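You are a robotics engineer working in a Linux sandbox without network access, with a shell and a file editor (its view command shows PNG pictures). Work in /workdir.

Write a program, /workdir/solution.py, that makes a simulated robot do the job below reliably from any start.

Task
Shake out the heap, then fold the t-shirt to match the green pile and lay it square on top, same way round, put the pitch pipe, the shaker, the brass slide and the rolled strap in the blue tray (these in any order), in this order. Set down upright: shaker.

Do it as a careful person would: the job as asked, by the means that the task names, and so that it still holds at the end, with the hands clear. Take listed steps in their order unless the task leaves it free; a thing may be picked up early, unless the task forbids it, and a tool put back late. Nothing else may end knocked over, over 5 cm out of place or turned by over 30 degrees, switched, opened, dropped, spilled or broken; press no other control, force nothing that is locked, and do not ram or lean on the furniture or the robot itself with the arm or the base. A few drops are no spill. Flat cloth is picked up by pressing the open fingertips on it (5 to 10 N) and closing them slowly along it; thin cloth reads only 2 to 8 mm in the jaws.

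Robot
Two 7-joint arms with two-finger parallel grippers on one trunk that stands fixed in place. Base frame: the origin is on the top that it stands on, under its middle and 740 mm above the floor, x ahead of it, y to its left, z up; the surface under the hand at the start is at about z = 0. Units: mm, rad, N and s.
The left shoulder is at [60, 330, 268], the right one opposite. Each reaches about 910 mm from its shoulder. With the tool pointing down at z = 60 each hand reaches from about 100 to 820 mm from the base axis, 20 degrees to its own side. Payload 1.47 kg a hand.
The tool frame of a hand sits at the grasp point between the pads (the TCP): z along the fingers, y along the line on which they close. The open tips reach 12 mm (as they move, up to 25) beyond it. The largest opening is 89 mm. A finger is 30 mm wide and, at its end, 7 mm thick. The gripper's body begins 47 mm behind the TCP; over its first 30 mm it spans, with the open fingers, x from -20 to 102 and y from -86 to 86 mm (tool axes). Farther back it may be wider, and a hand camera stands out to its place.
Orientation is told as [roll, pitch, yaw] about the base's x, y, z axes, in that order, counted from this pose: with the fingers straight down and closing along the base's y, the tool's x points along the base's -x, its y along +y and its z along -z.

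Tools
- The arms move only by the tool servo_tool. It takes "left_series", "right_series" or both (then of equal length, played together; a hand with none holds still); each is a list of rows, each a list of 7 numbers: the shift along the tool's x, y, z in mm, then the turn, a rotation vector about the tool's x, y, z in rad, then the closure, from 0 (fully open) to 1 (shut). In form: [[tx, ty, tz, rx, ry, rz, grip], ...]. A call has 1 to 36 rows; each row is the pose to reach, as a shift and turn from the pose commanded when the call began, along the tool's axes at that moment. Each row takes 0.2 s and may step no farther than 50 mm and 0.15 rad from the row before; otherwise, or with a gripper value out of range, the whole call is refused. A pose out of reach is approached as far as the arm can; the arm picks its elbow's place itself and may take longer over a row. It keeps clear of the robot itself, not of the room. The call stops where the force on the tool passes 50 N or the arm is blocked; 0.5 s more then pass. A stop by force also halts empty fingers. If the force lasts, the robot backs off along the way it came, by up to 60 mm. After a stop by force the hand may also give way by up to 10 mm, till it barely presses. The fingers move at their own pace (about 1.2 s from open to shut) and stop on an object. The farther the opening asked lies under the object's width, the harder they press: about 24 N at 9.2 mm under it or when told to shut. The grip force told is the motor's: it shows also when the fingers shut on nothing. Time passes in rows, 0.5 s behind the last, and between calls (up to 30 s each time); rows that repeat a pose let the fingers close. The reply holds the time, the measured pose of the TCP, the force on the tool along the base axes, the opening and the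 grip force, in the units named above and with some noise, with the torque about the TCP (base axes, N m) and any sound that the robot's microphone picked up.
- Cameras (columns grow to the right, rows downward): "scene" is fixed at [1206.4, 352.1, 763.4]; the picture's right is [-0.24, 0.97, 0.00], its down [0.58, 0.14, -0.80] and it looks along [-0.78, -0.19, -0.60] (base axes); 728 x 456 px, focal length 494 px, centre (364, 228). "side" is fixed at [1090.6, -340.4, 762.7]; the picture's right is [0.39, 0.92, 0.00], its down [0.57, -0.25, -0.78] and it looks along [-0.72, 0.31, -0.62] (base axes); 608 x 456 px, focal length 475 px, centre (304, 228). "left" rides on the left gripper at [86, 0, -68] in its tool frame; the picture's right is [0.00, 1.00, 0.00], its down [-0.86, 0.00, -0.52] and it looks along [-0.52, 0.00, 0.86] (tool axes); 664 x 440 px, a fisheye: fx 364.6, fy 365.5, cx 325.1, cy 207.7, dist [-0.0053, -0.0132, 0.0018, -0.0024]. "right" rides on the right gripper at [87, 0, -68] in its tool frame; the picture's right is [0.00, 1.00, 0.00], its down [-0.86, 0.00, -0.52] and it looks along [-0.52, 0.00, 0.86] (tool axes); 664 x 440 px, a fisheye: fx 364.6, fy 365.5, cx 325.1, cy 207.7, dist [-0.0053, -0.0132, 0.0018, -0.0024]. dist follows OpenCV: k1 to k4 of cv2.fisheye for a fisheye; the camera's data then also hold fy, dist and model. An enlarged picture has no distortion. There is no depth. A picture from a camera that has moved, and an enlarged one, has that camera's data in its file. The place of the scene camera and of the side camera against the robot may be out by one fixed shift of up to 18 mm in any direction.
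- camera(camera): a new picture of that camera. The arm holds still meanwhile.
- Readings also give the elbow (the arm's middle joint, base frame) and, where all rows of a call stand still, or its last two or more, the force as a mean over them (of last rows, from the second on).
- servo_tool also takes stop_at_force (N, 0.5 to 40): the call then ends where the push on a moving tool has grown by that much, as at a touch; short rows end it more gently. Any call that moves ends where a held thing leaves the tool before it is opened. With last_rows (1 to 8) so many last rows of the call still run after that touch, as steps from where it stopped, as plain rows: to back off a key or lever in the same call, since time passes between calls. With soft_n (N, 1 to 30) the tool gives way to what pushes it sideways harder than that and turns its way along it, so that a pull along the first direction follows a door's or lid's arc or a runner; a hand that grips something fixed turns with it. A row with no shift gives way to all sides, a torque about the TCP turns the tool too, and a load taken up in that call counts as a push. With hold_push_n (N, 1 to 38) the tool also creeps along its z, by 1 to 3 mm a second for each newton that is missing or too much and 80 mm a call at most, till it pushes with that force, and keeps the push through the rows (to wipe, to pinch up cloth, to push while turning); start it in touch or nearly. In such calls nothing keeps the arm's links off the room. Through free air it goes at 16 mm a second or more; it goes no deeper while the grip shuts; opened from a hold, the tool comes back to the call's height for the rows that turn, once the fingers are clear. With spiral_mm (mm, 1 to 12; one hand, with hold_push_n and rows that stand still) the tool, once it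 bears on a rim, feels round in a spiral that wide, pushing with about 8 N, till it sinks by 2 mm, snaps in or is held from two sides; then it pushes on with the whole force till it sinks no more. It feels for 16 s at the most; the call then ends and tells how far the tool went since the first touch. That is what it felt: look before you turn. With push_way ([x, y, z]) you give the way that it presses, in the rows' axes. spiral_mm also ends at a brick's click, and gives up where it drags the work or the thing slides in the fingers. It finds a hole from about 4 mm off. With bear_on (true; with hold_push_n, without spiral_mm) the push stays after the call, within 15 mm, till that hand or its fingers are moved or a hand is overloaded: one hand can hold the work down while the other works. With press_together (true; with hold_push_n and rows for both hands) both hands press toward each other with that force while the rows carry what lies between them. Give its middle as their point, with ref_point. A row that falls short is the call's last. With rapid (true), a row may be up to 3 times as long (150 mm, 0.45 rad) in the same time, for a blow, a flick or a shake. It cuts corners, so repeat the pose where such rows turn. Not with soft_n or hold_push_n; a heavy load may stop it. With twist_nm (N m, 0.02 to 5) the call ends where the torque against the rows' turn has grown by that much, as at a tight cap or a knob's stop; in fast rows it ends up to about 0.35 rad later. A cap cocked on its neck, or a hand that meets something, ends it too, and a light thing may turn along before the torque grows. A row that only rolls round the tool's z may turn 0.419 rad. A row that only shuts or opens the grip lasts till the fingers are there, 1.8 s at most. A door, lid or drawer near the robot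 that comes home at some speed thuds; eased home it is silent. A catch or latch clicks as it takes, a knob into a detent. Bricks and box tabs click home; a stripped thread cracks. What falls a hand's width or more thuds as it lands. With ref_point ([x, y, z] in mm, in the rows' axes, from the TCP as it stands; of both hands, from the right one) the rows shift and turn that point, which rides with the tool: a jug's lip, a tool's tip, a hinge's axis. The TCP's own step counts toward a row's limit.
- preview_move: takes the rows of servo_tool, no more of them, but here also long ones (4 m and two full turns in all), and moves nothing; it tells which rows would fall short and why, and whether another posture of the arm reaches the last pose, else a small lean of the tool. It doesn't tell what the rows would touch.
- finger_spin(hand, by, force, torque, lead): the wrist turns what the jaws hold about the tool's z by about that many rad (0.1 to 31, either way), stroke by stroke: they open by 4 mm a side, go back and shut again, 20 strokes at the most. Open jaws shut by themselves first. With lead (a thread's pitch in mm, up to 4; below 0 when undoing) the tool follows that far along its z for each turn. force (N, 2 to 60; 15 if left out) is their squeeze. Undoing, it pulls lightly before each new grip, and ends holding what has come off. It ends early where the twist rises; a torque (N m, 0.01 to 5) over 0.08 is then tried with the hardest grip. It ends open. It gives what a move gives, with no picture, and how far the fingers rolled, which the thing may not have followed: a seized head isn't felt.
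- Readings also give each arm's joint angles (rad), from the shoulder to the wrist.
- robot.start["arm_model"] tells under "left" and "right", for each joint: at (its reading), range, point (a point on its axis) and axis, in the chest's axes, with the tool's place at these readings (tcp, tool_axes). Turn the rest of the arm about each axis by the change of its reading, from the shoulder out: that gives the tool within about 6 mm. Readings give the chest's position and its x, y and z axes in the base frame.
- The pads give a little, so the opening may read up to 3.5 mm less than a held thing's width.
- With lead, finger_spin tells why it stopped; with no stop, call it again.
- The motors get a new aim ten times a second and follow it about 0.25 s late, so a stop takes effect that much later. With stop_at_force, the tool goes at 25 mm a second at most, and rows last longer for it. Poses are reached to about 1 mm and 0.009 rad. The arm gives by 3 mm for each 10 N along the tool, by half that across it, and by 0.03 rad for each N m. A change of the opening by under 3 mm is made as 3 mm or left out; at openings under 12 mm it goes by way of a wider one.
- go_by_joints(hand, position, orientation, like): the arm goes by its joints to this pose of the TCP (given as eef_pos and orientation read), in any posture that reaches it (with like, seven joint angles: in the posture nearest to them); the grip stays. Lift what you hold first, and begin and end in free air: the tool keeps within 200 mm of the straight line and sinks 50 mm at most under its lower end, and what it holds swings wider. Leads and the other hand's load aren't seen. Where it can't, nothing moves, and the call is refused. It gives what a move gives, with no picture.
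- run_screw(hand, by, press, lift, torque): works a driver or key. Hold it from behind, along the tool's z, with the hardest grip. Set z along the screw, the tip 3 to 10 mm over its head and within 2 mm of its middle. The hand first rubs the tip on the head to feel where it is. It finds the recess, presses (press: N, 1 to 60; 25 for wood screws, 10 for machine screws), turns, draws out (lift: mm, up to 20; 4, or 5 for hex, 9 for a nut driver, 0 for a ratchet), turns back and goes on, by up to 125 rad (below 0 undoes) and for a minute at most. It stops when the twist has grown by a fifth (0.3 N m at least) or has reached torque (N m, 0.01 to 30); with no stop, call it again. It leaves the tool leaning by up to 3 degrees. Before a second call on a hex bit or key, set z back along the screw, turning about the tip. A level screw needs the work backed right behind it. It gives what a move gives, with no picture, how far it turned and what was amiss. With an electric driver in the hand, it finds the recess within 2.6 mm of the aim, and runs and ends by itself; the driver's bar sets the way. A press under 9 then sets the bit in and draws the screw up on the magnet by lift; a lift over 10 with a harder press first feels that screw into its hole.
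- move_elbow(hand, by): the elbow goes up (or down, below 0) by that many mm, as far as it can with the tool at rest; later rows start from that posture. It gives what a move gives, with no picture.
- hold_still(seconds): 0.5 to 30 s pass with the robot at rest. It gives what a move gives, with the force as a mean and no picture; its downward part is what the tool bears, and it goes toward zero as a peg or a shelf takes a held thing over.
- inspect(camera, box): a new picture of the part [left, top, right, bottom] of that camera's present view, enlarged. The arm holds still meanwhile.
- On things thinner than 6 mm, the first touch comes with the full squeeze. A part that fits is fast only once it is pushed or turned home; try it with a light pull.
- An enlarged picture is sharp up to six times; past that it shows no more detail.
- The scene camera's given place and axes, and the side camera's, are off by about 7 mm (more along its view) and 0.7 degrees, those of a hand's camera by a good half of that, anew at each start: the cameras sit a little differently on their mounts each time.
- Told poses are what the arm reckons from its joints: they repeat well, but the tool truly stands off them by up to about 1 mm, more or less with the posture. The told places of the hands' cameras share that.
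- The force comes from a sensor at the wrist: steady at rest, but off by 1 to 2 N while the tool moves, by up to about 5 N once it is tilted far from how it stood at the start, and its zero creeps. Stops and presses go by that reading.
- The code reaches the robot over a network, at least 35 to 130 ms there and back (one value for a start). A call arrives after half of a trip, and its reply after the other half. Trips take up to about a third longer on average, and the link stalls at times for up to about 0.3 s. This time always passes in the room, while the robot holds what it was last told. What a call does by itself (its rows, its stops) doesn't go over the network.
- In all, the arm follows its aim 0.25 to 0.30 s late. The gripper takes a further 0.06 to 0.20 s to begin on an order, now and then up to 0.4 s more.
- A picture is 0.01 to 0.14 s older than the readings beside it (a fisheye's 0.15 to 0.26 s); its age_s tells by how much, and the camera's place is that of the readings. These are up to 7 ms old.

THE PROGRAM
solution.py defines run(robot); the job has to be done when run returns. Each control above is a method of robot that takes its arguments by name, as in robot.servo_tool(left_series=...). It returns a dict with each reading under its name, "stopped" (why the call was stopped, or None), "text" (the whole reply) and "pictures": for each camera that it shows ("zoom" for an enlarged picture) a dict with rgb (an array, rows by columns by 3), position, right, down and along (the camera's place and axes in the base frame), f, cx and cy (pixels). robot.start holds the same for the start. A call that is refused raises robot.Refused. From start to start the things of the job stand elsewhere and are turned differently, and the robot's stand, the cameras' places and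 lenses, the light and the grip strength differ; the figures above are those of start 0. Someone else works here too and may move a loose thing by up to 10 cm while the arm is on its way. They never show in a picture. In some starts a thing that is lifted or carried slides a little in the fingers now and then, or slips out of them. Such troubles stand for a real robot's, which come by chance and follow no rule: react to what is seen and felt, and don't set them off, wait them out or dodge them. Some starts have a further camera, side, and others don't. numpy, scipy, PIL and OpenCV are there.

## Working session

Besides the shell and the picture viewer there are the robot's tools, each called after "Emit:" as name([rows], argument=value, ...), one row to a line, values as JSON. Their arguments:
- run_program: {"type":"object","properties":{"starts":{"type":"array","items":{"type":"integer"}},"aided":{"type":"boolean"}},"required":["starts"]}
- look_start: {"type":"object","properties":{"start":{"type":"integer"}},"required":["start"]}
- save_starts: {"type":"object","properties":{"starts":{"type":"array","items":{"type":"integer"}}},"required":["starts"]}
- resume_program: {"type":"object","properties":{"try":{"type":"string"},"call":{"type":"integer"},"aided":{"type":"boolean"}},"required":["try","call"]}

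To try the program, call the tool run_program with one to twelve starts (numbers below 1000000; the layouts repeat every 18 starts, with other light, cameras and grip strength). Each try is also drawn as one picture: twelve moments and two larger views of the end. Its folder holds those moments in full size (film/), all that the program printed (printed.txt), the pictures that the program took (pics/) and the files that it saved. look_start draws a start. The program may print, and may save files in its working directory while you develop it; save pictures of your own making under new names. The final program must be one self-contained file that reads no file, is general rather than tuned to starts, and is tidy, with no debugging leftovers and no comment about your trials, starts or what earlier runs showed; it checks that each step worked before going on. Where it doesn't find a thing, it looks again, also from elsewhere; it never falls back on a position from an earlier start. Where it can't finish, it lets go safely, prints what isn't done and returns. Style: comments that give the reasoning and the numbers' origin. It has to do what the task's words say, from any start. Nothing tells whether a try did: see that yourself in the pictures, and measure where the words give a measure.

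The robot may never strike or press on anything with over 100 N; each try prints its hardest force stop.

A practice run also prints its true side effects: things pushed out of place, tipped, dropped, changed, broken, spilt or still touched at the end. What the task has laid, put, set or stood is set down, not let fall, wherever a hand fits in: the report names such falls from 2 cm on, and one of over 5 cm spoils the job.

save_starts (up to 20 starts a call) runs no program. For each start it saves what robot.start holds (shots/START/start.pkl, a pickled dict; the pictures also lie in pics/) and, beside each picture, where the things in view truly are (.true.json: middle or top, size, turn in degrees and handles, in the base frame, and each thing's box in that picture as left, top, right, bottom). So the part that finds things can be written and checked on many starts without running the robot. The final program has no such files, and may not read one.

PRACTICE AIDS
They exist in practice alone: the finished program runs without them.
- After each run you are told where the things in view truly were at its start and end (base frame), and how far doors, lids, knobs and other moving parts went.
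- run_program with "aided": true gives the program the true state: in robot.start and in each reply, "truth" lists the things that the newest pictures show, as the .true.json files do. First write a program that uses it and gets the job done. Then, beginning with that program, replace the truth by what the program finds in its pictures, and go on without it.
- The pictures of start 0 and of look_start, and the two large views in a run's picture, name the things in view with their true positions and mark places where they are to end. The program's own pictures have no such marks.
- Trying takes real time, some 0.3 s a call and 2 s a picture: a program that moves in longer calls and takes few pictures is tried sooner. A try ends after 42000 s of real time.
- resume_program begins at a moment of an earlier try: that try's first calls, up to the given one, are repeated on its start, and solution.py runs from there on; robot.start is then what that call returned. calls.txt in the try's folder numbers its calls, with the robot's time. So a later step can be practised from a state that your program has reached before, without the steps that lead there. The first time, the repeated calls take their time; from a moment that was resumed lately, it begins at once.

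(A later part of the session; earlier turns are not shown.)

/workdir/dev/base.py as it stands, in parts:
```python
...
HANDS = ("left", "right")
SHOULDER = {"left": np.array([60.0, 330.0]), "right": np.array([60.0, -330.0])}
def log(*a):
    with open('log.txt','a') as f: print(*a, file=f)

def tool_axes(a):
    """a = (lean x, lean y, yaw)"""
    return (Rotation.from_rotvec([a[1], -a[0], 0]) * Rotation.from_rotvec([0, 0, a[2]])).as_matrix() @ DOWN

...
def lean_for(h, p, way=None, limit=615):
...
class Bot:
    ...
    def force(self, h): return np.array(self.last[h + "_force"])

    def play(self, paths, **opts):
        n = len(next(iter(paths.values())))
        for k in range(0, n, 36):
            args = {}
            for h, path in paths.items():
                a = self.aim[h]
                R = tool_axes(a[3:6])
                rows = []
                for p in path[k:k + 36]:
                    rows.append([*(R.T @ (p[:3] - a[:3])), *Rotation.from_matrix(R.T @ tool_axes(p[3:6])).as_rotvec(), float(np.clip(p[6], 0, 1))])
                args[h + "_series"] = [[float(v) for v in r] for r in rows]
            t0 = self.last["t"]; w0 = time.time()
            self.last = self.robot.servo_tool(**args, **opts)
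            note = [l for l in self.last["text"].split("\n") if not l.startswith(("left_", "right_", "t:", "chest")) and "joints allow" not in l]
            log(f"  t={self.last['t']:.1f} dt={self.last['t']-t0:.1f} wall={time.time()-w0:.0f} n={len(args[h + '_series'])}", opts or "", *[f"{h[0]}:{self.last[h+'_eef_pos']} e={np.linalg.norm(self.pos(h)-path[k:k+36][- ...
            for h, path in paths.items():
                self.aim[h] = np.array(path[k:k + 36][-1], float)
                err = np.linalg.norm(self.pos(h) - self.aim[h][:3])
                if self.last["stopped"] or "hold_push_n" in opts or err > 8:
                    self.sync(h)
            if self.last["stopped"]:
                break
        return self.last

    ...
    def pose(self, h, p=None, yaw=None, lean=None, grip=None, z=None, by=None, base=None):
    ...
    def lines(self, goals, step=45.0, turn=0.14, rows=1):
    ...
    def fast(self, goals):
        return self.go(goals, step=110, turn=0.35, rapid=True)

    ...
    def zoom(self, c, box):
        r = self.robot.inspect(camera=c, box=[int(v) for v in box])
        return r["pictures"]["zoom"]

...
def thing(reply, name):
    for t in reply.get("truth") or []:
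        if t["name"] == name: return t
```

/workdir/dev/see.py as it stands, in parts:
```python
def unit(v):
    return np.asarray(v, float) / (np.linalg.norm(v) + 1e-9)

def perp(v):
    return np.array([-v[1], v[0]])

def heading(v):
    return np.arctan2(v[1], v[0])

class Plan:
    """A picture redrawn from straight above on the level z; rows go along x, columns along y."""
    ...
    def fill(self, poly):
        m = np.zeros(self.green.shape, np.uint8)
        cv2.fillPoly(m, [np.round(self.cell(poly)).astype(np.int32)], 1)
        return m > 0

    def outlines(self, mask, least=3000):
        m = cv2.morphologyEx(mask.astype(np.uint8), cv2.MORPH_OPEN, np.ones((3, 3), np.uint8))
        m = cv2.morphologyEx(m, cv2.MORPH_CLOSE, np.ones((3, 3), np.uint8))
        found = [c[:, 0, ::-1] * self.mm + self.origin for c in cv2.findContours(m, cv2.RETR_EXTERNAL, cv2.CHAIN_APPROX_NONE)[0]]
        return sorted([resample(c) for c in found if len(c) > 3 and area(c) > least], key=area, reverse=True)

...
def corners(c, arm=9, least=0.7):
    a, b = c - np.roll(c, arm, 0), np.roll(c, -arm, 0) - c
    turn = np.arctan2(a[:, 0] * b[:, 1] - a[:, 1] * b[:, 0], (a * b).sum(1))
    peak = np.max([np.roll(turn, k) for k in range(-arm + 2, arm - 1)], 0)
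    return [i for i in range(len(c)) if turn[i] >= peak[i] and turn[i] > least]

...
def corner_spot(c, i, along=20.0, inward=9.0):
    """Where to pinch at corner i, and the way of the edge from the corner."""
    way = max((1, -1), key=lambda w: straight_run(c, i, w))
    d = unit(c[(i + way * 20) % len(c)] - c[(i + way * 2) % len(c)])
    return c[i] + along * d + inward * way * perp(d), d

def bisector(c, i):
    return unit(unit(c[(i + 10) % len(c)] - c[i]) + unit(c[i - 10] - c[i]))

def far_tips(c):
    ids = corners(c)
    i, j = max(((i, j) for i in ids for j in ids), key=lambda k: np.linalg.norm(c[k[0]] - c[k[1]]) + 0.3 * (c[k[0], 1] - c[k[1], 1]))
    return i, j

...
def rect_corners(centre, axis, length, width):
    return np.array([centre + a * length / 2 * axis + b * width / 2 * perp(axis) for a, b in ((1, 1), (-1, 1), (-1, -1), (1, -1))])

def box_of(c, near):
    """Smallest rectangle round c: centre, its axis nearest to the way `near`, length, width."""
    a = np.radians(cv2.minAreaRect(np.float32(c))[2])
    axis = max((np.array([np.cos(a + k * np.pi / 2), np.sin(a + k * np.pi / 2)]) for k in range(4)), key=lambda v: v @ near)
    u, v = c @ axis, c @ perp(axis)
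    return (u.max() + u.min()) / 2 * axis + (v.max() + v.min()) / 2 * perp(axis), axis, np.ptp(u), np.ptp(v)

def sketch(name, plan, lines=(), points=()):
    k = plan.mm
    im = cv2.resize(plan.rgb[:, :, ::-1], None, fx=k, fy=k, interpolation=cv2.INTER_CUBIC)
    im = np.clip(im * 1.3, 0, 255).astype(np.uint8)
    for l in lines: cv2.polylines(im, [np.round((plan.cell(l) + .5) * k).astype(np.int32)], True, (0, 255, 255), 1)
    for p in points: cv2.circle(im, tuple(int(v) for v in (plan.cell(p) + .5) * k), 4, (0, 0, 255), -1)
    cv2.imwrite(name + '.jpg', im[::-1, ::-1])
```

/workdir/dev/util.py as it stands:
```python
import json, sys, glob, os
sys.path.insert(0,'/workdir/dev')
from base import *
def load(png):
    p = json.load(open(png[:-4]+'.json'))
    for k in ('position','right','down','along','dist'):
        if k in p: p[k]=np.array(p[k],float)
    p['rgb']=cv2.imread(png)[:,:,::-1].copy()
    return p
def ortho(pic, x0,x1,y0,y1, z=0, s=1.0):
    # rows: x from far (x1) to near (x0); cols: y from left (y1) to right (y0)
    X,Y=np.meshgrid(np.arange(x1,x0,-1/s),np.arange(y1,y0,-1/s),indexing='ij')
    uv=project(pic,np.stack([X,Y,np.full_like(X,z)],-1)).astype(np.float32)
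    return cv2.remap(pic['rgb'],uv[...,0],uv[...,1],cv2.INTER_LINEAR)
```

```bash
cd /workdir && cat > dev/e6.py <<'E'
import os, re
SIDE = {'left': 1, 'right': -1}
def other(h): return 'left' if h == 'right' else 'right'
def camera_yaw(d): return heading(-np.asarray(d))
def series(*ways): return {h: [w[h] for w in ways] for h in ways[0]}

def lean_at(h, p, way=None, limit=630):
    d = np.asarray(p[:2]) - SHOULDER[h]
    r = np.linalg.norm(d)
    way = unit(d) if way is None else way * (1 if way @ d > 0 else -1)
    if r < 185:
        return -way * min(0.6, (185 - r) / 150 / max(0.5, way @ d / r))
    return lean_for(h, p, way, limit)

def view_pose(b, h, xy, height=635):
    cam = np.array([xy[0], np.clip(xy[1], SHOULDER[h][1] - 280, SHOULDER[h][1] + 280)])
    return b.pose(h, p=[cam[0] - 56, cam[1], height - 94], yaw=np.pi, lean=[0.37, 0], grip=0)

def park_pose(b, h):
    return b.pose(h, p=[330, SIDE[h] * 580, 380], lean=[0, 0], yaw=np.pi, grip=0)

def look(b, xy, height=635, h=None):
    h = h or ('left' if xy[1] > 0 else 'right')
    goal = {h: view_pose(b, h, xy, height), other(h): park_pose(b, other(h))}
    b.fast({k: [b.pose(k, z=max(b.aim[k][2], 170)), g, g] for k, g in goal.items()})
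    b.zoom(h, [140, 0, 510, 350])
    return b.cam(h)

def shirt(b, pic, pile):
    plan = Plan(pic)
    cam = pic['position']
    foot = rect_corners(pile[0], pile[1], pile[2] + 14, pile[3] + 14)
    top = cam[:2] + (foot - cam[:2]) * (cam[2] - 4) / (cam[2] - 52)
    hide = plan.fill(cv2.convexHull(np.float32(np.vstack([foot, top])))[:, 0])
    return plan, plan.outlines(plan.green & ~hide)[0]

def pinch_pose(b, h, xy, d, w, floor=0.3, least=0.0):
    a = b.pose(h, p=[*xy, 25], yaw=camera_yaw(d), grip=1 - w / 89)
    a[3:5] = lean_at(h, a, d)
    if np.hypot(*a[3:5]) < abs(least): a[3:5] = least * d
    R = tool_axes(a[3:6])
    a[:3] = np.r_[xy, floor + 15 * abs(R[2, 0])] - 24.5 * R[:, 2]
    return a

def press(b, poses, want=5.5):
    go = {}
    for h in HANDS:
        if h in poses:
            a = poses[h]
            high = b.pose(h, base=a, by=[0, 0, 150]); need = lean_for(h, high, limit=625)
            if np.hypot(*need) > np.hypot(*a[3:5]): high[3:5] = need
            go[h] = [high, b.pose(h, base=a, by=[0, 0, 100])]
        else:
            go[h] = [park_pose(b, h)] * 2
    b.fast({h: [b.pose(h, z=max(b.aim[h][2], 150))] + g for h, g in go.items()})
    zero = {h: b.force(h)[2] for h in poses}
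    b.go({h: [b.pose(h, base=a, by=[0, 0, 30]), b.pose(h, base=a, by=[0, 0, 9]), a] for h, a in poses.items()})
    for _ in range(2):
        f = {h: b.force(h)[2] - zero[h] for h in poses}
        off = {h: b.pose(h, by=[0, 0, np.clip((f[h] - want) * 0.33, -2.0, 9)]) for h in poses if not 0.4 * want < f[h] < 2 * want}
        if not off: break
        b.go(off)

def shut_and(b, goals, **kw):
    for h in goals: b.aim[h][6] = 1
    goals = {h: [np.r_[g[:6], 1] for g in gs] for h, gs in goals.items()}
    paths = b.lines(goals, **kw)
    return b.play({h: [b.aim[h].copy()] + p for h, p in paths.items()})

def release(b, hands, by={}, w=38):
    b.go({h: [b.pose(h, grip=1 - w / 89), b.pose(h, grip=1 - w / 89, by=[*by.get(h, [0, 0]), 25]), b.pose(h, grip=1 - w / 89, by=[*by.get(h, [0, 0]), 70])] for h in hands})

def both(b, x, yc, half, z):
    out = {}
    for h in HANDS:
        a = b.pose(h, p=[x, yc + SIDE[h] * half, z], yaw=SIDE[h] * np.pi / 2)
        a[3:5] = lean_at(h, a, limit=600)
        out[h] = a
    return out

def arc(b, h, Q, end_z, rise=0.72, lean=None):
    a = b.aim[h]
    P, span = a[:2], np.linalg.norm(Q - a[:2])
    out = []
    for t in np.linspace(0, np.pi, max(5, int(span / 30)) + 1)[1:]:
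        g = a.copy()
        g[:2] = (P + Q) / 2 - (Q - P) / 2 * np.cos(t)
        g[2] = a[2] + (rise * span / 2 + 8) * np.sin(t) + (end_z - a[2]) * t / np.pi
        g[3:5] = lean_at(h, g, limit=622) + (0 if lean is None else lean)
        out.append(g)
    return out

def handy(*points):
    def cost(h):
        r = [np.linalg.norm(p - SHOULDER[h]) for p in points]
        return max(max(r) - 640, (200 - min(r)) * 2, 0) + 0.01 * max(r)
    return min(HANDS, key=cost)

class Frame:
    def __init__(s, c):
        i, j = np.argmax(c @ [1, 0.6]), np.argmax(c @ [1, -0.6])
        o, u = (c[i] + c[j]) / 2, -perp(unit(c[i] - c[j]))
        U, V = (c - o) @ u, (c - o) @ perp(u)
        fits = [np.polyfit(U[m], V[m], 1) for k in (1, -1) for m in [(U < -25) & (U > -200) & (k * V > 100)]]
        slope, mid = np.mean(fits, 0)
        s.o, s.u = o + mid * perp(u), unit(u + slope * perp(u))
        s.v = perp(s.u)
        s.half = (fits[0][1] - fits[1][1]) / 2
        s.ends(c)
    def ends(s, c):
        U, V = s.uv(c).T
        s.neck = U[np.abs(V) < 80].min(); s.hem = np.median(U[(np.abs(V) < 70) & (U > U.max() - 40)])
    def uv(s, c): return np.stack([(c - s.o) @ s.u, (c - s.o) @ s.v], -1)
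    def xy(s, u, v): return s.o + u * s.u + v * s.v

def fold_point(b, F, u, v, v2, end_z, w=26):
    P, Q = F.xy(u, v), F.xy(u, v2)
    h = handy(P, Q)
    press(b, {h: pinch_pose(b, h, P, F.u, w)})
    shut_and(b, {h: arc(b, h, Q, end_z)})
    release(b, [h], {h: 10 * unit(Q - P)})

VAR = {0: ('plain', 0, 'sleeves', 'T1'), 1: ('early', 0, 'sleeves', 'T2'), 2: ('fast', 0, 'hem', 'T1'), 3: ('early', 0, 'sleeves', 'T3'),
       4: ('fast', 0, 'sleeves', 'T2'), 5: ('plain', 1, 'sleeves', 'T1'), 7: ('early', 0, 'hem', 'T2'), 9: ('fast', 0, 'sleeves', 'T4'),
       10: ('plain', 1, 'sleeves', 'T2'), 11: ('early', 0, 'sleeves', 'T1'), 12: ('plain', 1, 'hem', 'T3'), 16: ('fast', 0, 'sleeves', 'T1')}

def run(robot):
    b = Bot(robot)
    n = int(re.search(r'start(\d+)', os.getcwd()).group(1))
    V = VAR[n]; log(n, V, time.strftime('%H:%M:%S'))
    b.fast({h: [view_pose(b, h, [400, SIDE[h] * 380])] * 2 for h in HANDS})
    pics = {h: b.cam(h) for h in HANDS}
    plan = Plan(pics['right'], z=30)
    pile_c, heap = sorted(plan.outlines(plan.green, 12000)[:2], key=rect_fill, reverse=True)
    b.fast({'right': [view_pose(b, 'right', pile_c.mean(0) + [20, 0], 450)] * 2})
    plan = Plan(b.cam('right'), z=47)
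    pile = box_of(min(plan.outlines(plan.green), key=lambda c: np.linalg.norm(c.mean(0) - pile_c.mean(0))), [1, 0])
    log('pile', pile)
    left_edge = min(thing(robot.start, k)['centre'][1] - 25 for k in ('shaker', 'rolled strap'))
    right_edge = rect_corners(*pile)[:, 1].max() + 20
    lane = min((left_edge + right_edge) / 2, right_edge + 245)
    log('lane', lane, left_edge, right_edge)
    # A
    b.fast({'right': [view_pose(b, 'right', heap.mean(0), 420)] * 2})
    plan, c = shirt(b, b.cam('right'), pile)
    far = c[:, 0].max()
    i, j = far_tips(c)
    R = corner_spot(c, j)
    def tip(c, i): return c[i] + 18 * bisector(c, i), bisector(c, i)
    L = tip(c, i)
    def need(xy): return np.hypot(*lean_for('left', [*xy, 20], limit=630))
    sketch('s0', plan, [c], [L[0], R[0], *c[corners(c)]])
    if need(L[0]) > 0.72:
        to = L[0].copy()
        while need(to) > 0.55: to[1] += 5
        log('drag', to - L[0])
        press(b, {'right': pinch_pose(b, 'right', *L, 26, least=0.4)}, want=4)
        shut_and(b, {'right': [b.pose('right', by=[-5, 15, 8]), b.pose('right', by=[*(to - L[0] + [-10, 8]), 5])]})
        release(b, ['right'])
        b.fast({'right': [view_pose(b, 'right', heap.mean(0) + [0, 20], 420)] * 2})
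        tipL, old = c[i] + to - L[0] + [-10, 0], c[(j + np.arange(-4, 60)) % len(c)]
        plan, c = shirt(b, b.cam('right'), pile)
        shifts = np.mgrid[-40:41:2, -20:81:2].reshape(2, -1).T
        from scipy.spatial import cKDTree
        s = shifts[np.argmin(np.minimum(cKDTree(c).query(old[None] + shifts[:, None])[0], 10).mean(1))]
        ids = corners(c)
        i, j = (min(ids, key=lambda k: np.linalg.norm(c[k] - t)) for t in (tipL, old[4] + s))
        log('moved', s, c[i] - tipL, c[j] - old[4] - s)
        L, R = tip(c, i), corner_spot(c, j)
    if need(L[0]) > 0.3: L = L[0], unit(L[0] - SHOULDER['left'])
    sketch('s1', plan, [c], [L[0], R[0]])
    press(b, {'left': pinch_pose(b, 'left', *L, 26, least=0.35), 'right': pinch_pose(b, 'right', *R, 26)}, want=4.5)
    yc = np.clip(lane, -120, 170)
    up = {h: b.pose(h, by=[-25, 30 * SIDE[h] + 30, 130]) for h in HANDS}
    shut_and(b, series(up, both(b, 520, yc, 200, 430)))
    b.go({h: b.pose(h, by=[0, SIDE[h] * 75, 0]) for h in HANDS}, step=5, stop_at_force=2.5)
    half = (b.aim['left'][1] - b.aim['right'][1]) / 2 - 4
    b.play(series(*[both(b, 520, yc, half, z) for z in (340, 430, 340, 430, 430)]), rapid=True)
    b.cam('scene')
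    # B
    x0 = min(far - 15, 680); x1 = max(x0 - 340, 290)
    b.go(series(both(b, x0, lane, half, 360), both(b, x0 - 255, lane, half - 20, 130), both(b, x1, lane, min(half, 185), 48)))
    release(b, HANDS)
    plan, c = shirt(b, look(b, [450, lane]), pile)
    i, j = np.argmax(c @ [1, 0.6]), np.argmax(c @ [1, -0.6])
    d = unit(c[i] - c[j])
    L, R = c[i] - 18 * d + 11 * perp(d), c[j] + 18 * d + 11 * perp(d)
    sketch('s2', plan, [c], [L, R]); log('hem', c[i], c[j], np.linalg.norm(c[i] - c[j]))
    if not 280 < np.linalg.norm(c[i] - c[j]) < 340: return
    # C
    press(b, {'left': pinch_pose(b, 'left', L, -d, 26), 'right': pinch_pose(b, 'right', R, d, 26)})
    half = np.linalg.norm(L - R) / 2 + 2
    xh = min(far - 35, 670)
    shut_and(b, series(both(b, L[0] - 130, lane, half, 220), both(b, 300, lane, half, 485)))
    b.play(series(*[both(b, 300, lane, half, z) for z in (420, 510, 420, 510, 510)]), rapid=True)
    b.cam('scene')
    if V[0] == 'fast':
        b.go(series(both(b, 190, lane, half, 465)))
        b.play(series(*[both(b, 190 + (xh - 190) * k, lane, half, 465 + (38 - 465) * m) for k, m in ((.24, .16), (.47, .38), (.69, .62), (.87, .84), (1, 1), (1, 1))]), rapid=True)
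    elif V[0] == 'early':
        b.go(series(both(b, 165, lane, half, 440), both(b, xh - 245, lane, half, 285), both(b, xh, lane, half, 36)))
    else:
        b.go(series(both(b, 200, lane, half, 450), both(b, xh, lane, half, 36)))
    release(b, HANDS, {h: [10, 0] for h in HANDS})
    plan, c = shirt(b, look(b, [430, lane]), pile)
    F = Frame(c); log('frame', F.o, F.u, F.half, F.neck, F.hem)
    sketch('s3', plan, [c], [F.xy(F.neck, 0), F.xy(F.hem, 0)])
    if V[1]:
        U, W = F.uv(c).T
        spots = {}
        for h in HANDS:
            k = np.argmax(np.where(U < F.neck + 185, SIDE[h] * W + 0.6 * U, -1e9))
            spots[h] = F.xy(U[k] - 12, W[k] - SIDE[h] * 11)
        press(b, {h: pinch_pose(b, h, spots[h], F.u, 26) for h in HANDS})
        shut_and(b, {h: [b.pose(h, by=[-15, 0, 40]), b.pose(h, by=[-45, SIDE[h] * 12, 85]), b.pose(h, by=[-45, SIDE[h] * 12, 85]), b.pose(h, by=[-25, SIDE[h] * 12, 45]), b.pose(h, by=[0, SIDE[h] * 5, 9])] for h in HANDS})
        release(b, HANDS, {h: [0, SIDE[h] * 8] for h in HANDS})
        plan, c = shirt(b, look(b, [430, lane]), pile)
        F = Frame(c); sketch('s3b', plan, [c], list(spots.values()))
    # D, E
    f = 88
    def sleeves(c):
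        U, W = F.uv(c).T
        for k, s in enumerate((1, -1)):
            i = np.argmax(np.where((U > F.neck + 50) & (U < F.neck + 150), s * W - 0.35 * np.abs(U - F.neck - 85), -1e9))
            v = s * W[i] - 13
            log('sleeve', s, U[i] - F.neck, v)
            fold_point(b, F, U[i] + 4, s * v, s * (2 * f - v + 18), 36 + 5 * k)
    def hems(c):
        U, W = F.uv(c).T
        for s in (1, -1):
            i = np.argmax(np.where(U > F.hem - 120, s * W + 0.8 * U, -1e9))
            log('hem corner', s, U[i] - F.hem, W[i])
            if s * W[i] > f + 14:
                P = (U[i] - 16, W[i] - s * 11)
                fold_point(b, F, P[0], P[1], s * (2 * f - (F.half - 11) + 16), 36)
    for k, step in enumerate((sleeves, hems) if V[2] == 'sleeves' else (hems, sleeves, hems)):
        step(c)
        plan, c = shirt(b, look(b, [430, lane]), pile)
        sketch(f's4{k}', plan, [c, np.array([F.xy(u, v) for u, v in ((F.neck, f), (F.hem, f), (F.hem, -f), (F.neck, -f))])])
    F.ends(c); log('strip', F.neck, F.hem, time.strftime('%H:%M:%S'))
    # F
    T = 218
    if V[3] == 'T2':
        u0, u1, vv, w = F.hem - 13, F.neck + 28 + 24, 62, 28
    else:
        u0, u1, vv, w = F.neck + 24, F.hem + 2 * (T + 6) - (F.hem - F.neck) - 36, 66, 30
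    out = {h: SIDE[h] * F.v for h in HANDS}
    press(b, {h: pinch_pose(b, h, F.xy(u0, SIDE[h] * vv), out[h], w, floor=2.5, least=-0.15) for h in HANDS})
    shut_and(b, {h: arc(b, h, F.xy(u1, SIDE[h] * (vv + 4)), 44, lean=-0.15 * out[h]) for h in HANDS})
    release(b, HANDS, {h: np.sign(u1 - u0) * 10 * F.u for h in HANDS})
    plan, c = shirt(b, look(b, [430 if V[3] == 'T2' else 520, lane], 540), pile)
    C, u, length, width = box_of(c, F.u); log('packet', C, u, length, width)
    sketch('s5', plan, [c, rect_corners(C, u, length, width)])
    # G
    h = 'right'; P, a = pile[0], pile[1]; top = 50
    def at(xy, z, d):
        g = b.pose(h, p=[*xy, z], yaw=camera_yaw(d))
        g[3:5] = lean_at(h, g, limit=615)
        return g
    if V[3] in ('T1', 'T2'):
        depth, w = (15, 40) if V[3] == 'T1' else (40, 40)
        G = C - (length / 2 - depth) * u
        press(b, {h: pinch_pose(b, h, G, perp(u), w, floor=4)}, want=7)
        shut_and(b, {h: [at(G + 25 * u, 90, perp(u)), at(G + 130 * u, 240, perp(u)), at(G + 150 * u, 330, perp(u))]})
        b.cam('scene'); b.cam('side')
        if V[3] == 'T1':
            end = P - (length / 2 - 32) * a
            b.go({h: [at(P + (length / 2 + 45) * a, 330, perp(a)), at(P + (length / 2 + 45) * a, 25 + top + length - 45, perp(a)), at(end + 40 * a, 25 + top + 40, perp(a)), at(end, 25 + top + 12, perp(a))]})
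            way = -a
        else:
            end = P + (length / 2 - 57) * a
            start = P - (length / 2 - 5) * a
            b.go({h: [at(start + 60 * a, 330, perp(a)), at(start, 25 + top + length - 55, perp(a)), at(end, 25 + top + 12, perp(a))]})
            way = a
    else:
        G = C - (width / 2 - 30) * perp(u)
        press(b, {h: pinch_pose(b, h, G, u, 56, floor=9)}, want=8)
        end = P - (width / 2 - 52) * perp(a); way = -perp(a)
        if V[3] == 'T3':
            shut_and(b, {h: [at(G - 15 * perp(u), 75, u)]})
            b.go({h: [at(P + 200 * perp(a), 100, a), at(end + 40 * perp(a), 110, a), at(end, 25 + top + 16, a)]}, step=30)
        else:
            shut_and(b, {h: [at(G + 20 * perp(u), 90, u), at(G + 100 * perp(u), 280, u)]})
            b.cam('scene'); b.cam('side')
            b.go({h: [at(P + 140 * perp(a), 280, a), at(P + 140 * perp(a), 25 + top + width - 65, a), at(end, 25 + top + 16, a)]})
    b.cam('scene')
    release(b, [h], {h: 12 * way}, w=50)
    pic = look(b, P + [20, 0], 470, h)
    plan = Plan(pic, z=68)
    c = plan.outlines(plan.green)[0]
    log('final', box_of(c, a), time.strftime('%H:%M:%S'))
    sketch('s6', plan, [c, rect_corners(*pile)])
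E
python3 - <<'E'
s=open('/workdir/dev/base.py').read()
s=s.replace("log(f\"  t={self.last['t']:.1f}","note = [l[:170] for l in note if not l.startswith('stops so far')]\n            log(f\"  t={self.last['t']:.1f}") if 'stops so far' not in s else s
open('/workdir/dev/base.py','w').write(s)
E
cat > dev/fake.py <<'E'
"""A stand-in robot without physics: paints a scripted outline for each look. Catches coding errors and over-long rows."""
import sys, pickle, json, glob, os, numpy as np, runpy, cv2
sys.path.insert(0,'/workdir/dev')
from util import load
from scipy.spatial.transform import Rotation as Rot
D=np.diag([-1.,1,-1])
class Refused(Exception): pass
class Fake:
    Refused=Refused
    def __init__(s,n,pics):
        s.start=pickle.load(open(f'/workdir/shots/{n%18}/start.pkl','rb')); s.pics=pics
        T=[]
        for f in glob.glob(f'/workdir/shots/{n%18}/pics/*.true.json'): T+=json.load(open(f))['things']
        s.start['truth']=T; s.st=dict(s.start); s.st['text']=''
    def servo_tool(s,**k):
        s.st=dict(s.st); lim=3 if k.get('rapid') else 1
        for h in ('left','right'):
            rows=k.get(h+'_series')
            if not rows: continue
            assert len(rows)<=36
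            prev=np.zeros(7)
            for r in rows:
                r=np.array(r); assert np.linalg.norm(r[:3]-prev[:3])<=50*lim,(r,prev)
                assert (Rot.from_rotvec(r[3:6])*Rot.from_rotvec(prev[3:6]).inv()).magnitude()<=0.15*lim,(r,prev); prev=r
            R=Rot.from_euler('xyz',s.st[h+'_orientation']).as_matrix()@D
            s.st[h+'_eef_pos']=[float(v) for v in np.round(s.st[h+'_eef_pos']+R@r[:3],1)]
            s.st[h+'_orientation']=list(Rot.from_matrix(R@Rot.from_rotvec(r[3:6]).as_matrix()@D).as_euler('xyz'))
            s.st[h+'_width']=round(max(3,89*(1-r[6])),1); n=len(rows)
            s.st[h+'_force']=[0,0,5. if s.st[h+'_eef_pos'][2]<36 else 0.]
        s.st['t']+=0.2*n+0.6
        return s.st
    def camera(s,camera):
        if camera in ('scene','side'): return {'pictures':{camera:None}}
        p=s.pics.pop(0) if len(s.pics)>1 else s.pics[0]
        return {'pictures':{camera:p}}
    def inspect(s,camera,box): return {'pictures':{'zoom':None}}
    def hold_still(s,seconds): return s.st
    def preview_move(s,**k): return {'text':'every row is in reach'}
for n in map(int,sys.argv[2:]):
    os.makedirs(f'/tmp/fake/x_start{n}',exist_ok=True); os.chdir(f'/tmp/fake/x_start{n}')
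    if os.path.exists('log.txt'): os.remove('log.txt')
    def high(m): return [p for p in map(load,sorted(f for f in glob.glob(f'/workdir/runs/{sys.argv[1]}_start{m}/pics/*.png') if ('left' in f or 'right' in f) and '000_' not in f)) if p['position'][2]>400]
    src=n if os.path.exists(f'/workdir/runs/{sys.argv[1]}_start{n}') else 5
    pics=high(src)
    pics=pics[:(5 if n in (10,11) else 4)]+high(5 if src not in (0,3,4,7) else src)[-2:]
    runpy.run_path('/workdir/solution.py')['run'](Fake(n,pics))
E
cat dev/base.py dev/see.py dev/e6.py > solution.py; for n in 0 1 2 3 4 5 7 9 10 11 12 16; do echo "-- $n"; timeout 300 python3 dev/fake.py 006 $n 2>&1 | tail -3; grep -E "^(drag|moved|final)" /tmp/fake/x_start$n/log.txt | cut -c1-100; done; cut -c1-150 /tmp/fake/x_start5/log.txt | tail -52
```

```text
-- 0
final (array([449.,  74.]), array([ 1.0000000e+00, -2.4492936e-16]), np.float64(374.0), np.float64(3
-- 1
final (array([453.35445742,  15.77462531]), array([ 0.99986965, -0.01614538]), np.float64(385.518337
-- 2
final (array([453.35445742,  15.77462531]), array([ 0.99986965, -0.01614538]), np.float64(385.518337
-- 3
final (array([477.1350669 , 131.50295642]), array([0.99981164, 0.01940827]), np.float64(335.62523272
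-- 4
final (array([450.75643934, 116.36042621]), array([0.99986893, 0.01619028]), np.float64(391.09252366
-- 5
final (array([453.35445742,  15.77462531]), array([ 0.99986965, -0.01614538]), np.float64(385.518337
-- 7
final (array([454., 272.]), array([ 1.0000000e+00, -2.4492936e-16]), np.float64(376.00000000000006),
-- 9
final (array([453.35445742,  15.77462531]), array([ 0.99986965, -0.01614538]), np.float64(385.518337
-- 10
drag [ 0. 70.]
moved [-16  46] [-16.99790796  38.72200488] [ 6.48528137 -2.        ]
final (array([453.35445742,  15.77462531]), array([ 0.99986965, -0.01614538]), np.float64(385.518337
-- 11
drag [ 0. 90.]
moved [-14  66] [-16.65476221   4.81536726] [13.74011537 -4.        ]
final (array([453.35445742,  15.77462531]), array([ 0.99986965, -0.01614538]), np.float64(385.518337
-- 12
drag [ 0. 50.]
moved [-40 -20] [ 60.75526727 136.85281374] [ -6.69639277 418.85281374]
final (array([453.35445742,  15.77462531]), array([ 0.99986965, -0.01614538]), np.float64(385.518337
-- 16
drag [ 0. 30.]
moved [-40 -20] [-106.72496347  146.        ] [-172.51976926  406.        ]
final (array([453.35445742,  15.77462531]), array([ 0.99986965, -0.01614538]), np.float64(385.518337
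  t=23.6 dt=1.2 wall=0 n=3  l:[340.0, 197.8, 118.0] e=0 F[0, 0, 0.0] w=38.0 r:[340.0, -172.3, 118.0] e=0 F[0, 0, 0.0] w=38.0 
  t=25.8 dt=2.2 wall=0 n=8 {'rapid': True} l:[394.0, 50.0, 541.0] e=0 F[0, 0, 0.0] w=89.0 r:[330.0, -580.1, 380.0] e=0 F[0, 0, 0.0] w=89.0 
hem [630.         157.60808101] [ 616.         -149.62236636] 307.5492607636538
  t=28.0 dt=2.2 wall=0 n=8 {'rapid': True} l:[618.2, 140.1, 124.8] e=0 F[0, 0, 0.0] w=26.0 r:[605.8, -131.2, 124.8] e=0 F[0, 0, 0.0] w=26.0 
  t=29.4 dt=1.4 wall=0 n=4  l:[618.2, 140.1, 24.8] e=0 F[0, 0, 5.0] w=26.0 r:[605.8, -131.2, 24.8] e=0 F[0, 0, 5.0] w=26.0 
  t=33.0 dt=3.6 wall=0 n=15  l:[300.0, 150.6, 485.0] e=0 F[0, 0, 0.0] w=3 r:[300.0, -125.0, 485.0] e=0 F[0, 0, 0.0] w=3 
  t=34.6 dt=1.6 wall=0 n=5 {'rapid': True} l:[300.0, 150.6, 510.0] e=0 F[0, 0, 0.0] w=3 r:[300.0, -125.0, 510.0] e=0 F[0, 0, 0.0] w=3 
  t=38.6 dt=4.0 wall=0 n=17  l:[670.0, 150.6, 36.0] e=0 F[0, 0, 0.0] w=3 r:[670.0, -125.0, 36.0] e=0 F[0, 0, 0.0] w=3 
  t=39.8 dt=1.2 wall=0 n=3  l:[680.0, 150.6, 106.0] e=0 F[0, 0, 0.0] w=38.0 r:[680.0, -125.0, 106.0] e=0 F[0, 0, 0.0] w=38.0 
  t=42.0 dt=2.2 wall=0 n=8 {'rapid': True} l:[374.0, 50.0, 541.0] e=0 F[0, 0, 0.0] w=89.0 r:[330.0, -580.0, 380.0] e=0 F[0, 0, 0.0] w=89.0 
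frame [665.69260375  19.54932172] [0.99986245 0.01658579] 155.19316559556626 -424.4893091383805 5.27095746357989
  t=44.0 dt=2.0 wall=0 n=7 {'rapid': True} l:[398.6, 202.4, 124.8] e=0 F[0, 0, 0.0] w=26.0 r:[360.0, -187.0, 124.8] e=0 F[0, 0, 0.0] w=26.0 
  t=45.4 dt=1.4 wall=0 n=4  l:[398.6, 202.4, 24.8] e=0 F[0, 0, 5.0] w=26.0 r:[360.0, -187.0, 24.8] e=0 F[0, 0, 5.0] w=26.0 
  t=47.4 dt=2.0 wall=0 n=7  l:[398.6, 207.4, 33.8] e=0 F[0, 0, 5.0] w=3 r:[360.0, -192.0, 33.8] e=0 F[0, 0, 5.0] w=3 
  t=48.6 dt=1.2 wall=0 n=3  l:[398.6, 215.4, 103.8] e=0 F[0, 0, 0.0] w=38.0 r:[360.0, -200.0, 103.8] e=0 F[0, 0, 0.0] w=38.0 
  t=50.4 dt=1.8 wall=0 n=6 {'rapid': True} l:[374.0, 50.0, 541.0] e=0 F[0, 0, 0.0] w=89.0 r:[330.0, -580.0, 380.0] e=0 F[0, 0, 0.0] w=89.0 
sleeve 1 130.92911119355324 196.3484029432299
  t=52.2 dt=1.8 wall=0 n=6 {'rapid': True} l:[372.9, 211.1, 124.8] e=0 F[0, 0, 0.0] w=26.0 r:[330.0, -580.0, 380.0] e=0 F[0, 0, 0.0] w=89.0 
  t=53.6 dt=1.4 wall=0 n=4  l:[372.9, 211.1, 24.8] e=0 F[0, 0, 5.0] w=26.0 
  t=56.4 dt=2.8 wall=0 n=11  l:[376.2, 12.4, 36.0] e=0 F[0, 0, 0.0] w=3 
  t=57.6 dt=1.2 wall=0 n=3  l:[376.4, 2.4, 106.0] e=0 F[0, 0, 0.0] w=38.0 
sleeve -1 123.46489235126671 199.58583527316978
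  t=59.8 dt=2.2 wall=0 n=8 {'rapid': True} l:[330.0, 580.0, 380.0] e=0 F[0, 0, 0.0] w=89.0 r:[372.0, -184.9, 124.8] e=0 F[0, 0, 0.0] w=26.0 
  t=61.2 dt=1.4 wall=0 n=4  r:[372.0, -184.9, 24.8] e=0 F[0, 0, 5.0] w=26.0 
  t=64.2 dt=3.0 wall=0 n=12  r:[368.6, 20.2, 41.0] e=0 F[0, 0, 0.0] w=3 
  t=65.4 dt=1.2 wall=0 n=3  r:[368.4, 30.2, 111.0] e=0 F[0, 0, 0.0] w=38.0 
  t=67.6 dt=2.2 wall=0 n=8 {'rapid': True} l:[374.0, 50.0, 541.0] e=0 F[0, 0, 0.0] w=89.0 r:[329.9, -580.0, 380.0] e=0 F[0, 0, 0.0] w=89.0 
hem corner 1 -8.403714551759936 158.5244430053126
  t=69.6 dt=2.0 wall=0 n=7 {'rapid': True} l:[644.1, 166.7, 124.8] e=0 F[0, 0, 0.0] w=26.0 r:[329.9, -580.0, 380.0] e=0 F[0, 0, 0.0] w=89.0 
  t=71.0 dt=1.4 wall=0 n=4  l:[644.1, 166.7, 24.8] e=0 F[0, 0, 5.0] w=26.0 
  t=72.8 dt=1.8 wall=0 n=6  l:[645.8, 67.0, 36.0] e=0 F[0, 0, 0.0] w=3 
  t=74.0 dt=1.2 wall=0 n=3  l:[646.0, 57.0, 106.0] e=0 F[0, 0, 0.0] w=38.0 
hem corner -1 -4.395447195604981 -157.58551905972365
  t=76.2 dt=2.2 wall=0 n=8 {'rapid': True} l:[330.1, 580.0, 380.0] e=0 F[0, 0, 0.0] w=89.0 r:[652.9, -127.3, 124.8] e=0 F[0, 0, 0.0] w=26.0 
  t=77.6 dt=1.4 wall=0 n=4  r:[652.9, -127.3, 24.8] e=0 F[0, 0, 5.0] w=26.0 
  t=79.4 dt=1.8 wall=0 n=6  r:[651.3, -28.5, 36.0] e=0 F[0, 0, 0.0] w=3 
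  t=80.6 dt=1.2 wall=0 n=3  r:[651.1, -18.5, 106.0] e=0 F[0, 0, 0.0] w=38.0 
  t=83.0 dt=2.4 wall=0 n=9 {'rapid': True} l:[374.1, 50.0, 541.0] e=0 F[0, 0, 0.0] w=89.0 r:[329.9, -580.0, 380.0] e=0 F[0, 0, 0.0] w=89.0 
strip -424.4893091383805 5.27095746357989 01:43:00
  t=85.2 dt=2.2 wall=0 n=8 {'rapid': True} l:[264.2, 82.6, 129.0] e=0 F[0, 0, 0.0] w=30.0 r:[266.3, -56.7, 129.0] e=0 F[0, 0, 0.0] w=30.0 
  t=86.6 dt=1.4 wall=0 n=4  l:[264.2, 82.6, 29.0] e=0 F[0, 0, 5.0] w=30.0 r:[266.3, -56.7, 29.0] e=0 F[0, 0, 5.0] w=30.0 
  t=91.0 dt=4.4 wall=0 n=19  l:[652.1, 89.4, 44.0] e=0 F[0, 0, 0.0] w=3 r:[654.3, -50.6, 44.0] e=0 F[0, 0, 0.0] w=3 
  t=92.2 dt=1.2 wall=0 n=3  l:[662.1, 89.6, 114.0] e=0 F[0, 0, 0.0] w=38.0 r:[664.3, -50.4, 114.0] e=0 F[0, 0, 0.0] w=38.0 
  t=94.6 dt=2.4 wall=0 n=9 {'rapid': True} l:[464.1, 50.1, 446.0] e=0 F[0, 0, 0.0] w=89.0 r:[329.9, -579.9, 380.0] e=0 F[0, 0, 0.0] w=89.0 
packet [457.30702138  11.80661524] [ 0.99990337 -0.01390125] 429.47700360719136 422.04909606643565
  t=96.8 dt=2.2 wall=0 n=8 {'rapid': True} l:[330.1, 580.1, 380.0] e=0 F[0, 0, 0.0] w=89.0 r:[257.5, 14.7, 128.5] e=0 F[0, 0, 0.0] w=40.0 
  t=98.2 dt=1.4 wall=0 n=4  r:[257.5, 14.7, 28.5] e=0 F[0, 0, 5.0] w=40.0 
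  t=101.0 dt=2.8 wall=0 n=11  r:[407.5, 12.6, 330.0] e=0 F[0, 0, 0.0] w=3 
  t=107.2 dt=6.2 wall=0 n=28  r:[168.8, -320.4, 87.0] e=0 F[0, 0, 0.0] w=3 
  t=108.4 dt=1.2 wall=0 n=3  r:[157.2, -317.4, 157.0] e=0 F[0, 0, 0.0] w=50.0 
  t=110.6 dt=2.2 wall=0 n=8 {'rapid': True} r:[309.9, -365.5, 376.0] e=0 F[0, 0, 0.0] w=89.0 l:[330.1, 580.1, 380.0] e=0 F[0, 0, 0.0] w=89.0 
final (array([453.35445742,  15.77462531]), array([ 0.99986965, -0.01614538]), np.float64(385.51833724510726), np.float64(378.0883519979616)) 01:43:00
```

```bash
cd /workdir && sed -i 's/s \* W - 0.35 \* np.abs(U - F.neck - 85)/s * W - 0.7 * np.abs(U - F.neck - 90)/; s/if need(L\[0\]) > 0.72:/if need(L[0]) > 0.79:/' dev/e6.py && cat dev/base.py dev/see.py dev/e6.py > solution.py; for n in 0 5 12 16; do echo "-- $n"; timeout 300 python3 dev/fake.py 006 $n 2>&1 | tail -3; grep -E "^(drag|sleeve)" /tmp/fake/x_start$n/log.txt | cut -c1-100; done
```

```text
-- 0
sleeve 1 89.05051090710072 157.15215455888455
sleeve -1 89.5266121870252 172.84958387323718
-- 5
sleeve 1 129.2946866414543 195.45655757188413
sleeve -1 91.50051270456407 185.05368180162355
-- 12
drag [ 0. 50.]
sleeve 1 129.2946866414543 195.45655757188413
sleeve -1 91.50051270456407 185.05368180162355
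-- 16
sleeve 1 129.2946866414543 195.45655757188413
sleeve -1 91.50051270456407 185.05368180162355
```

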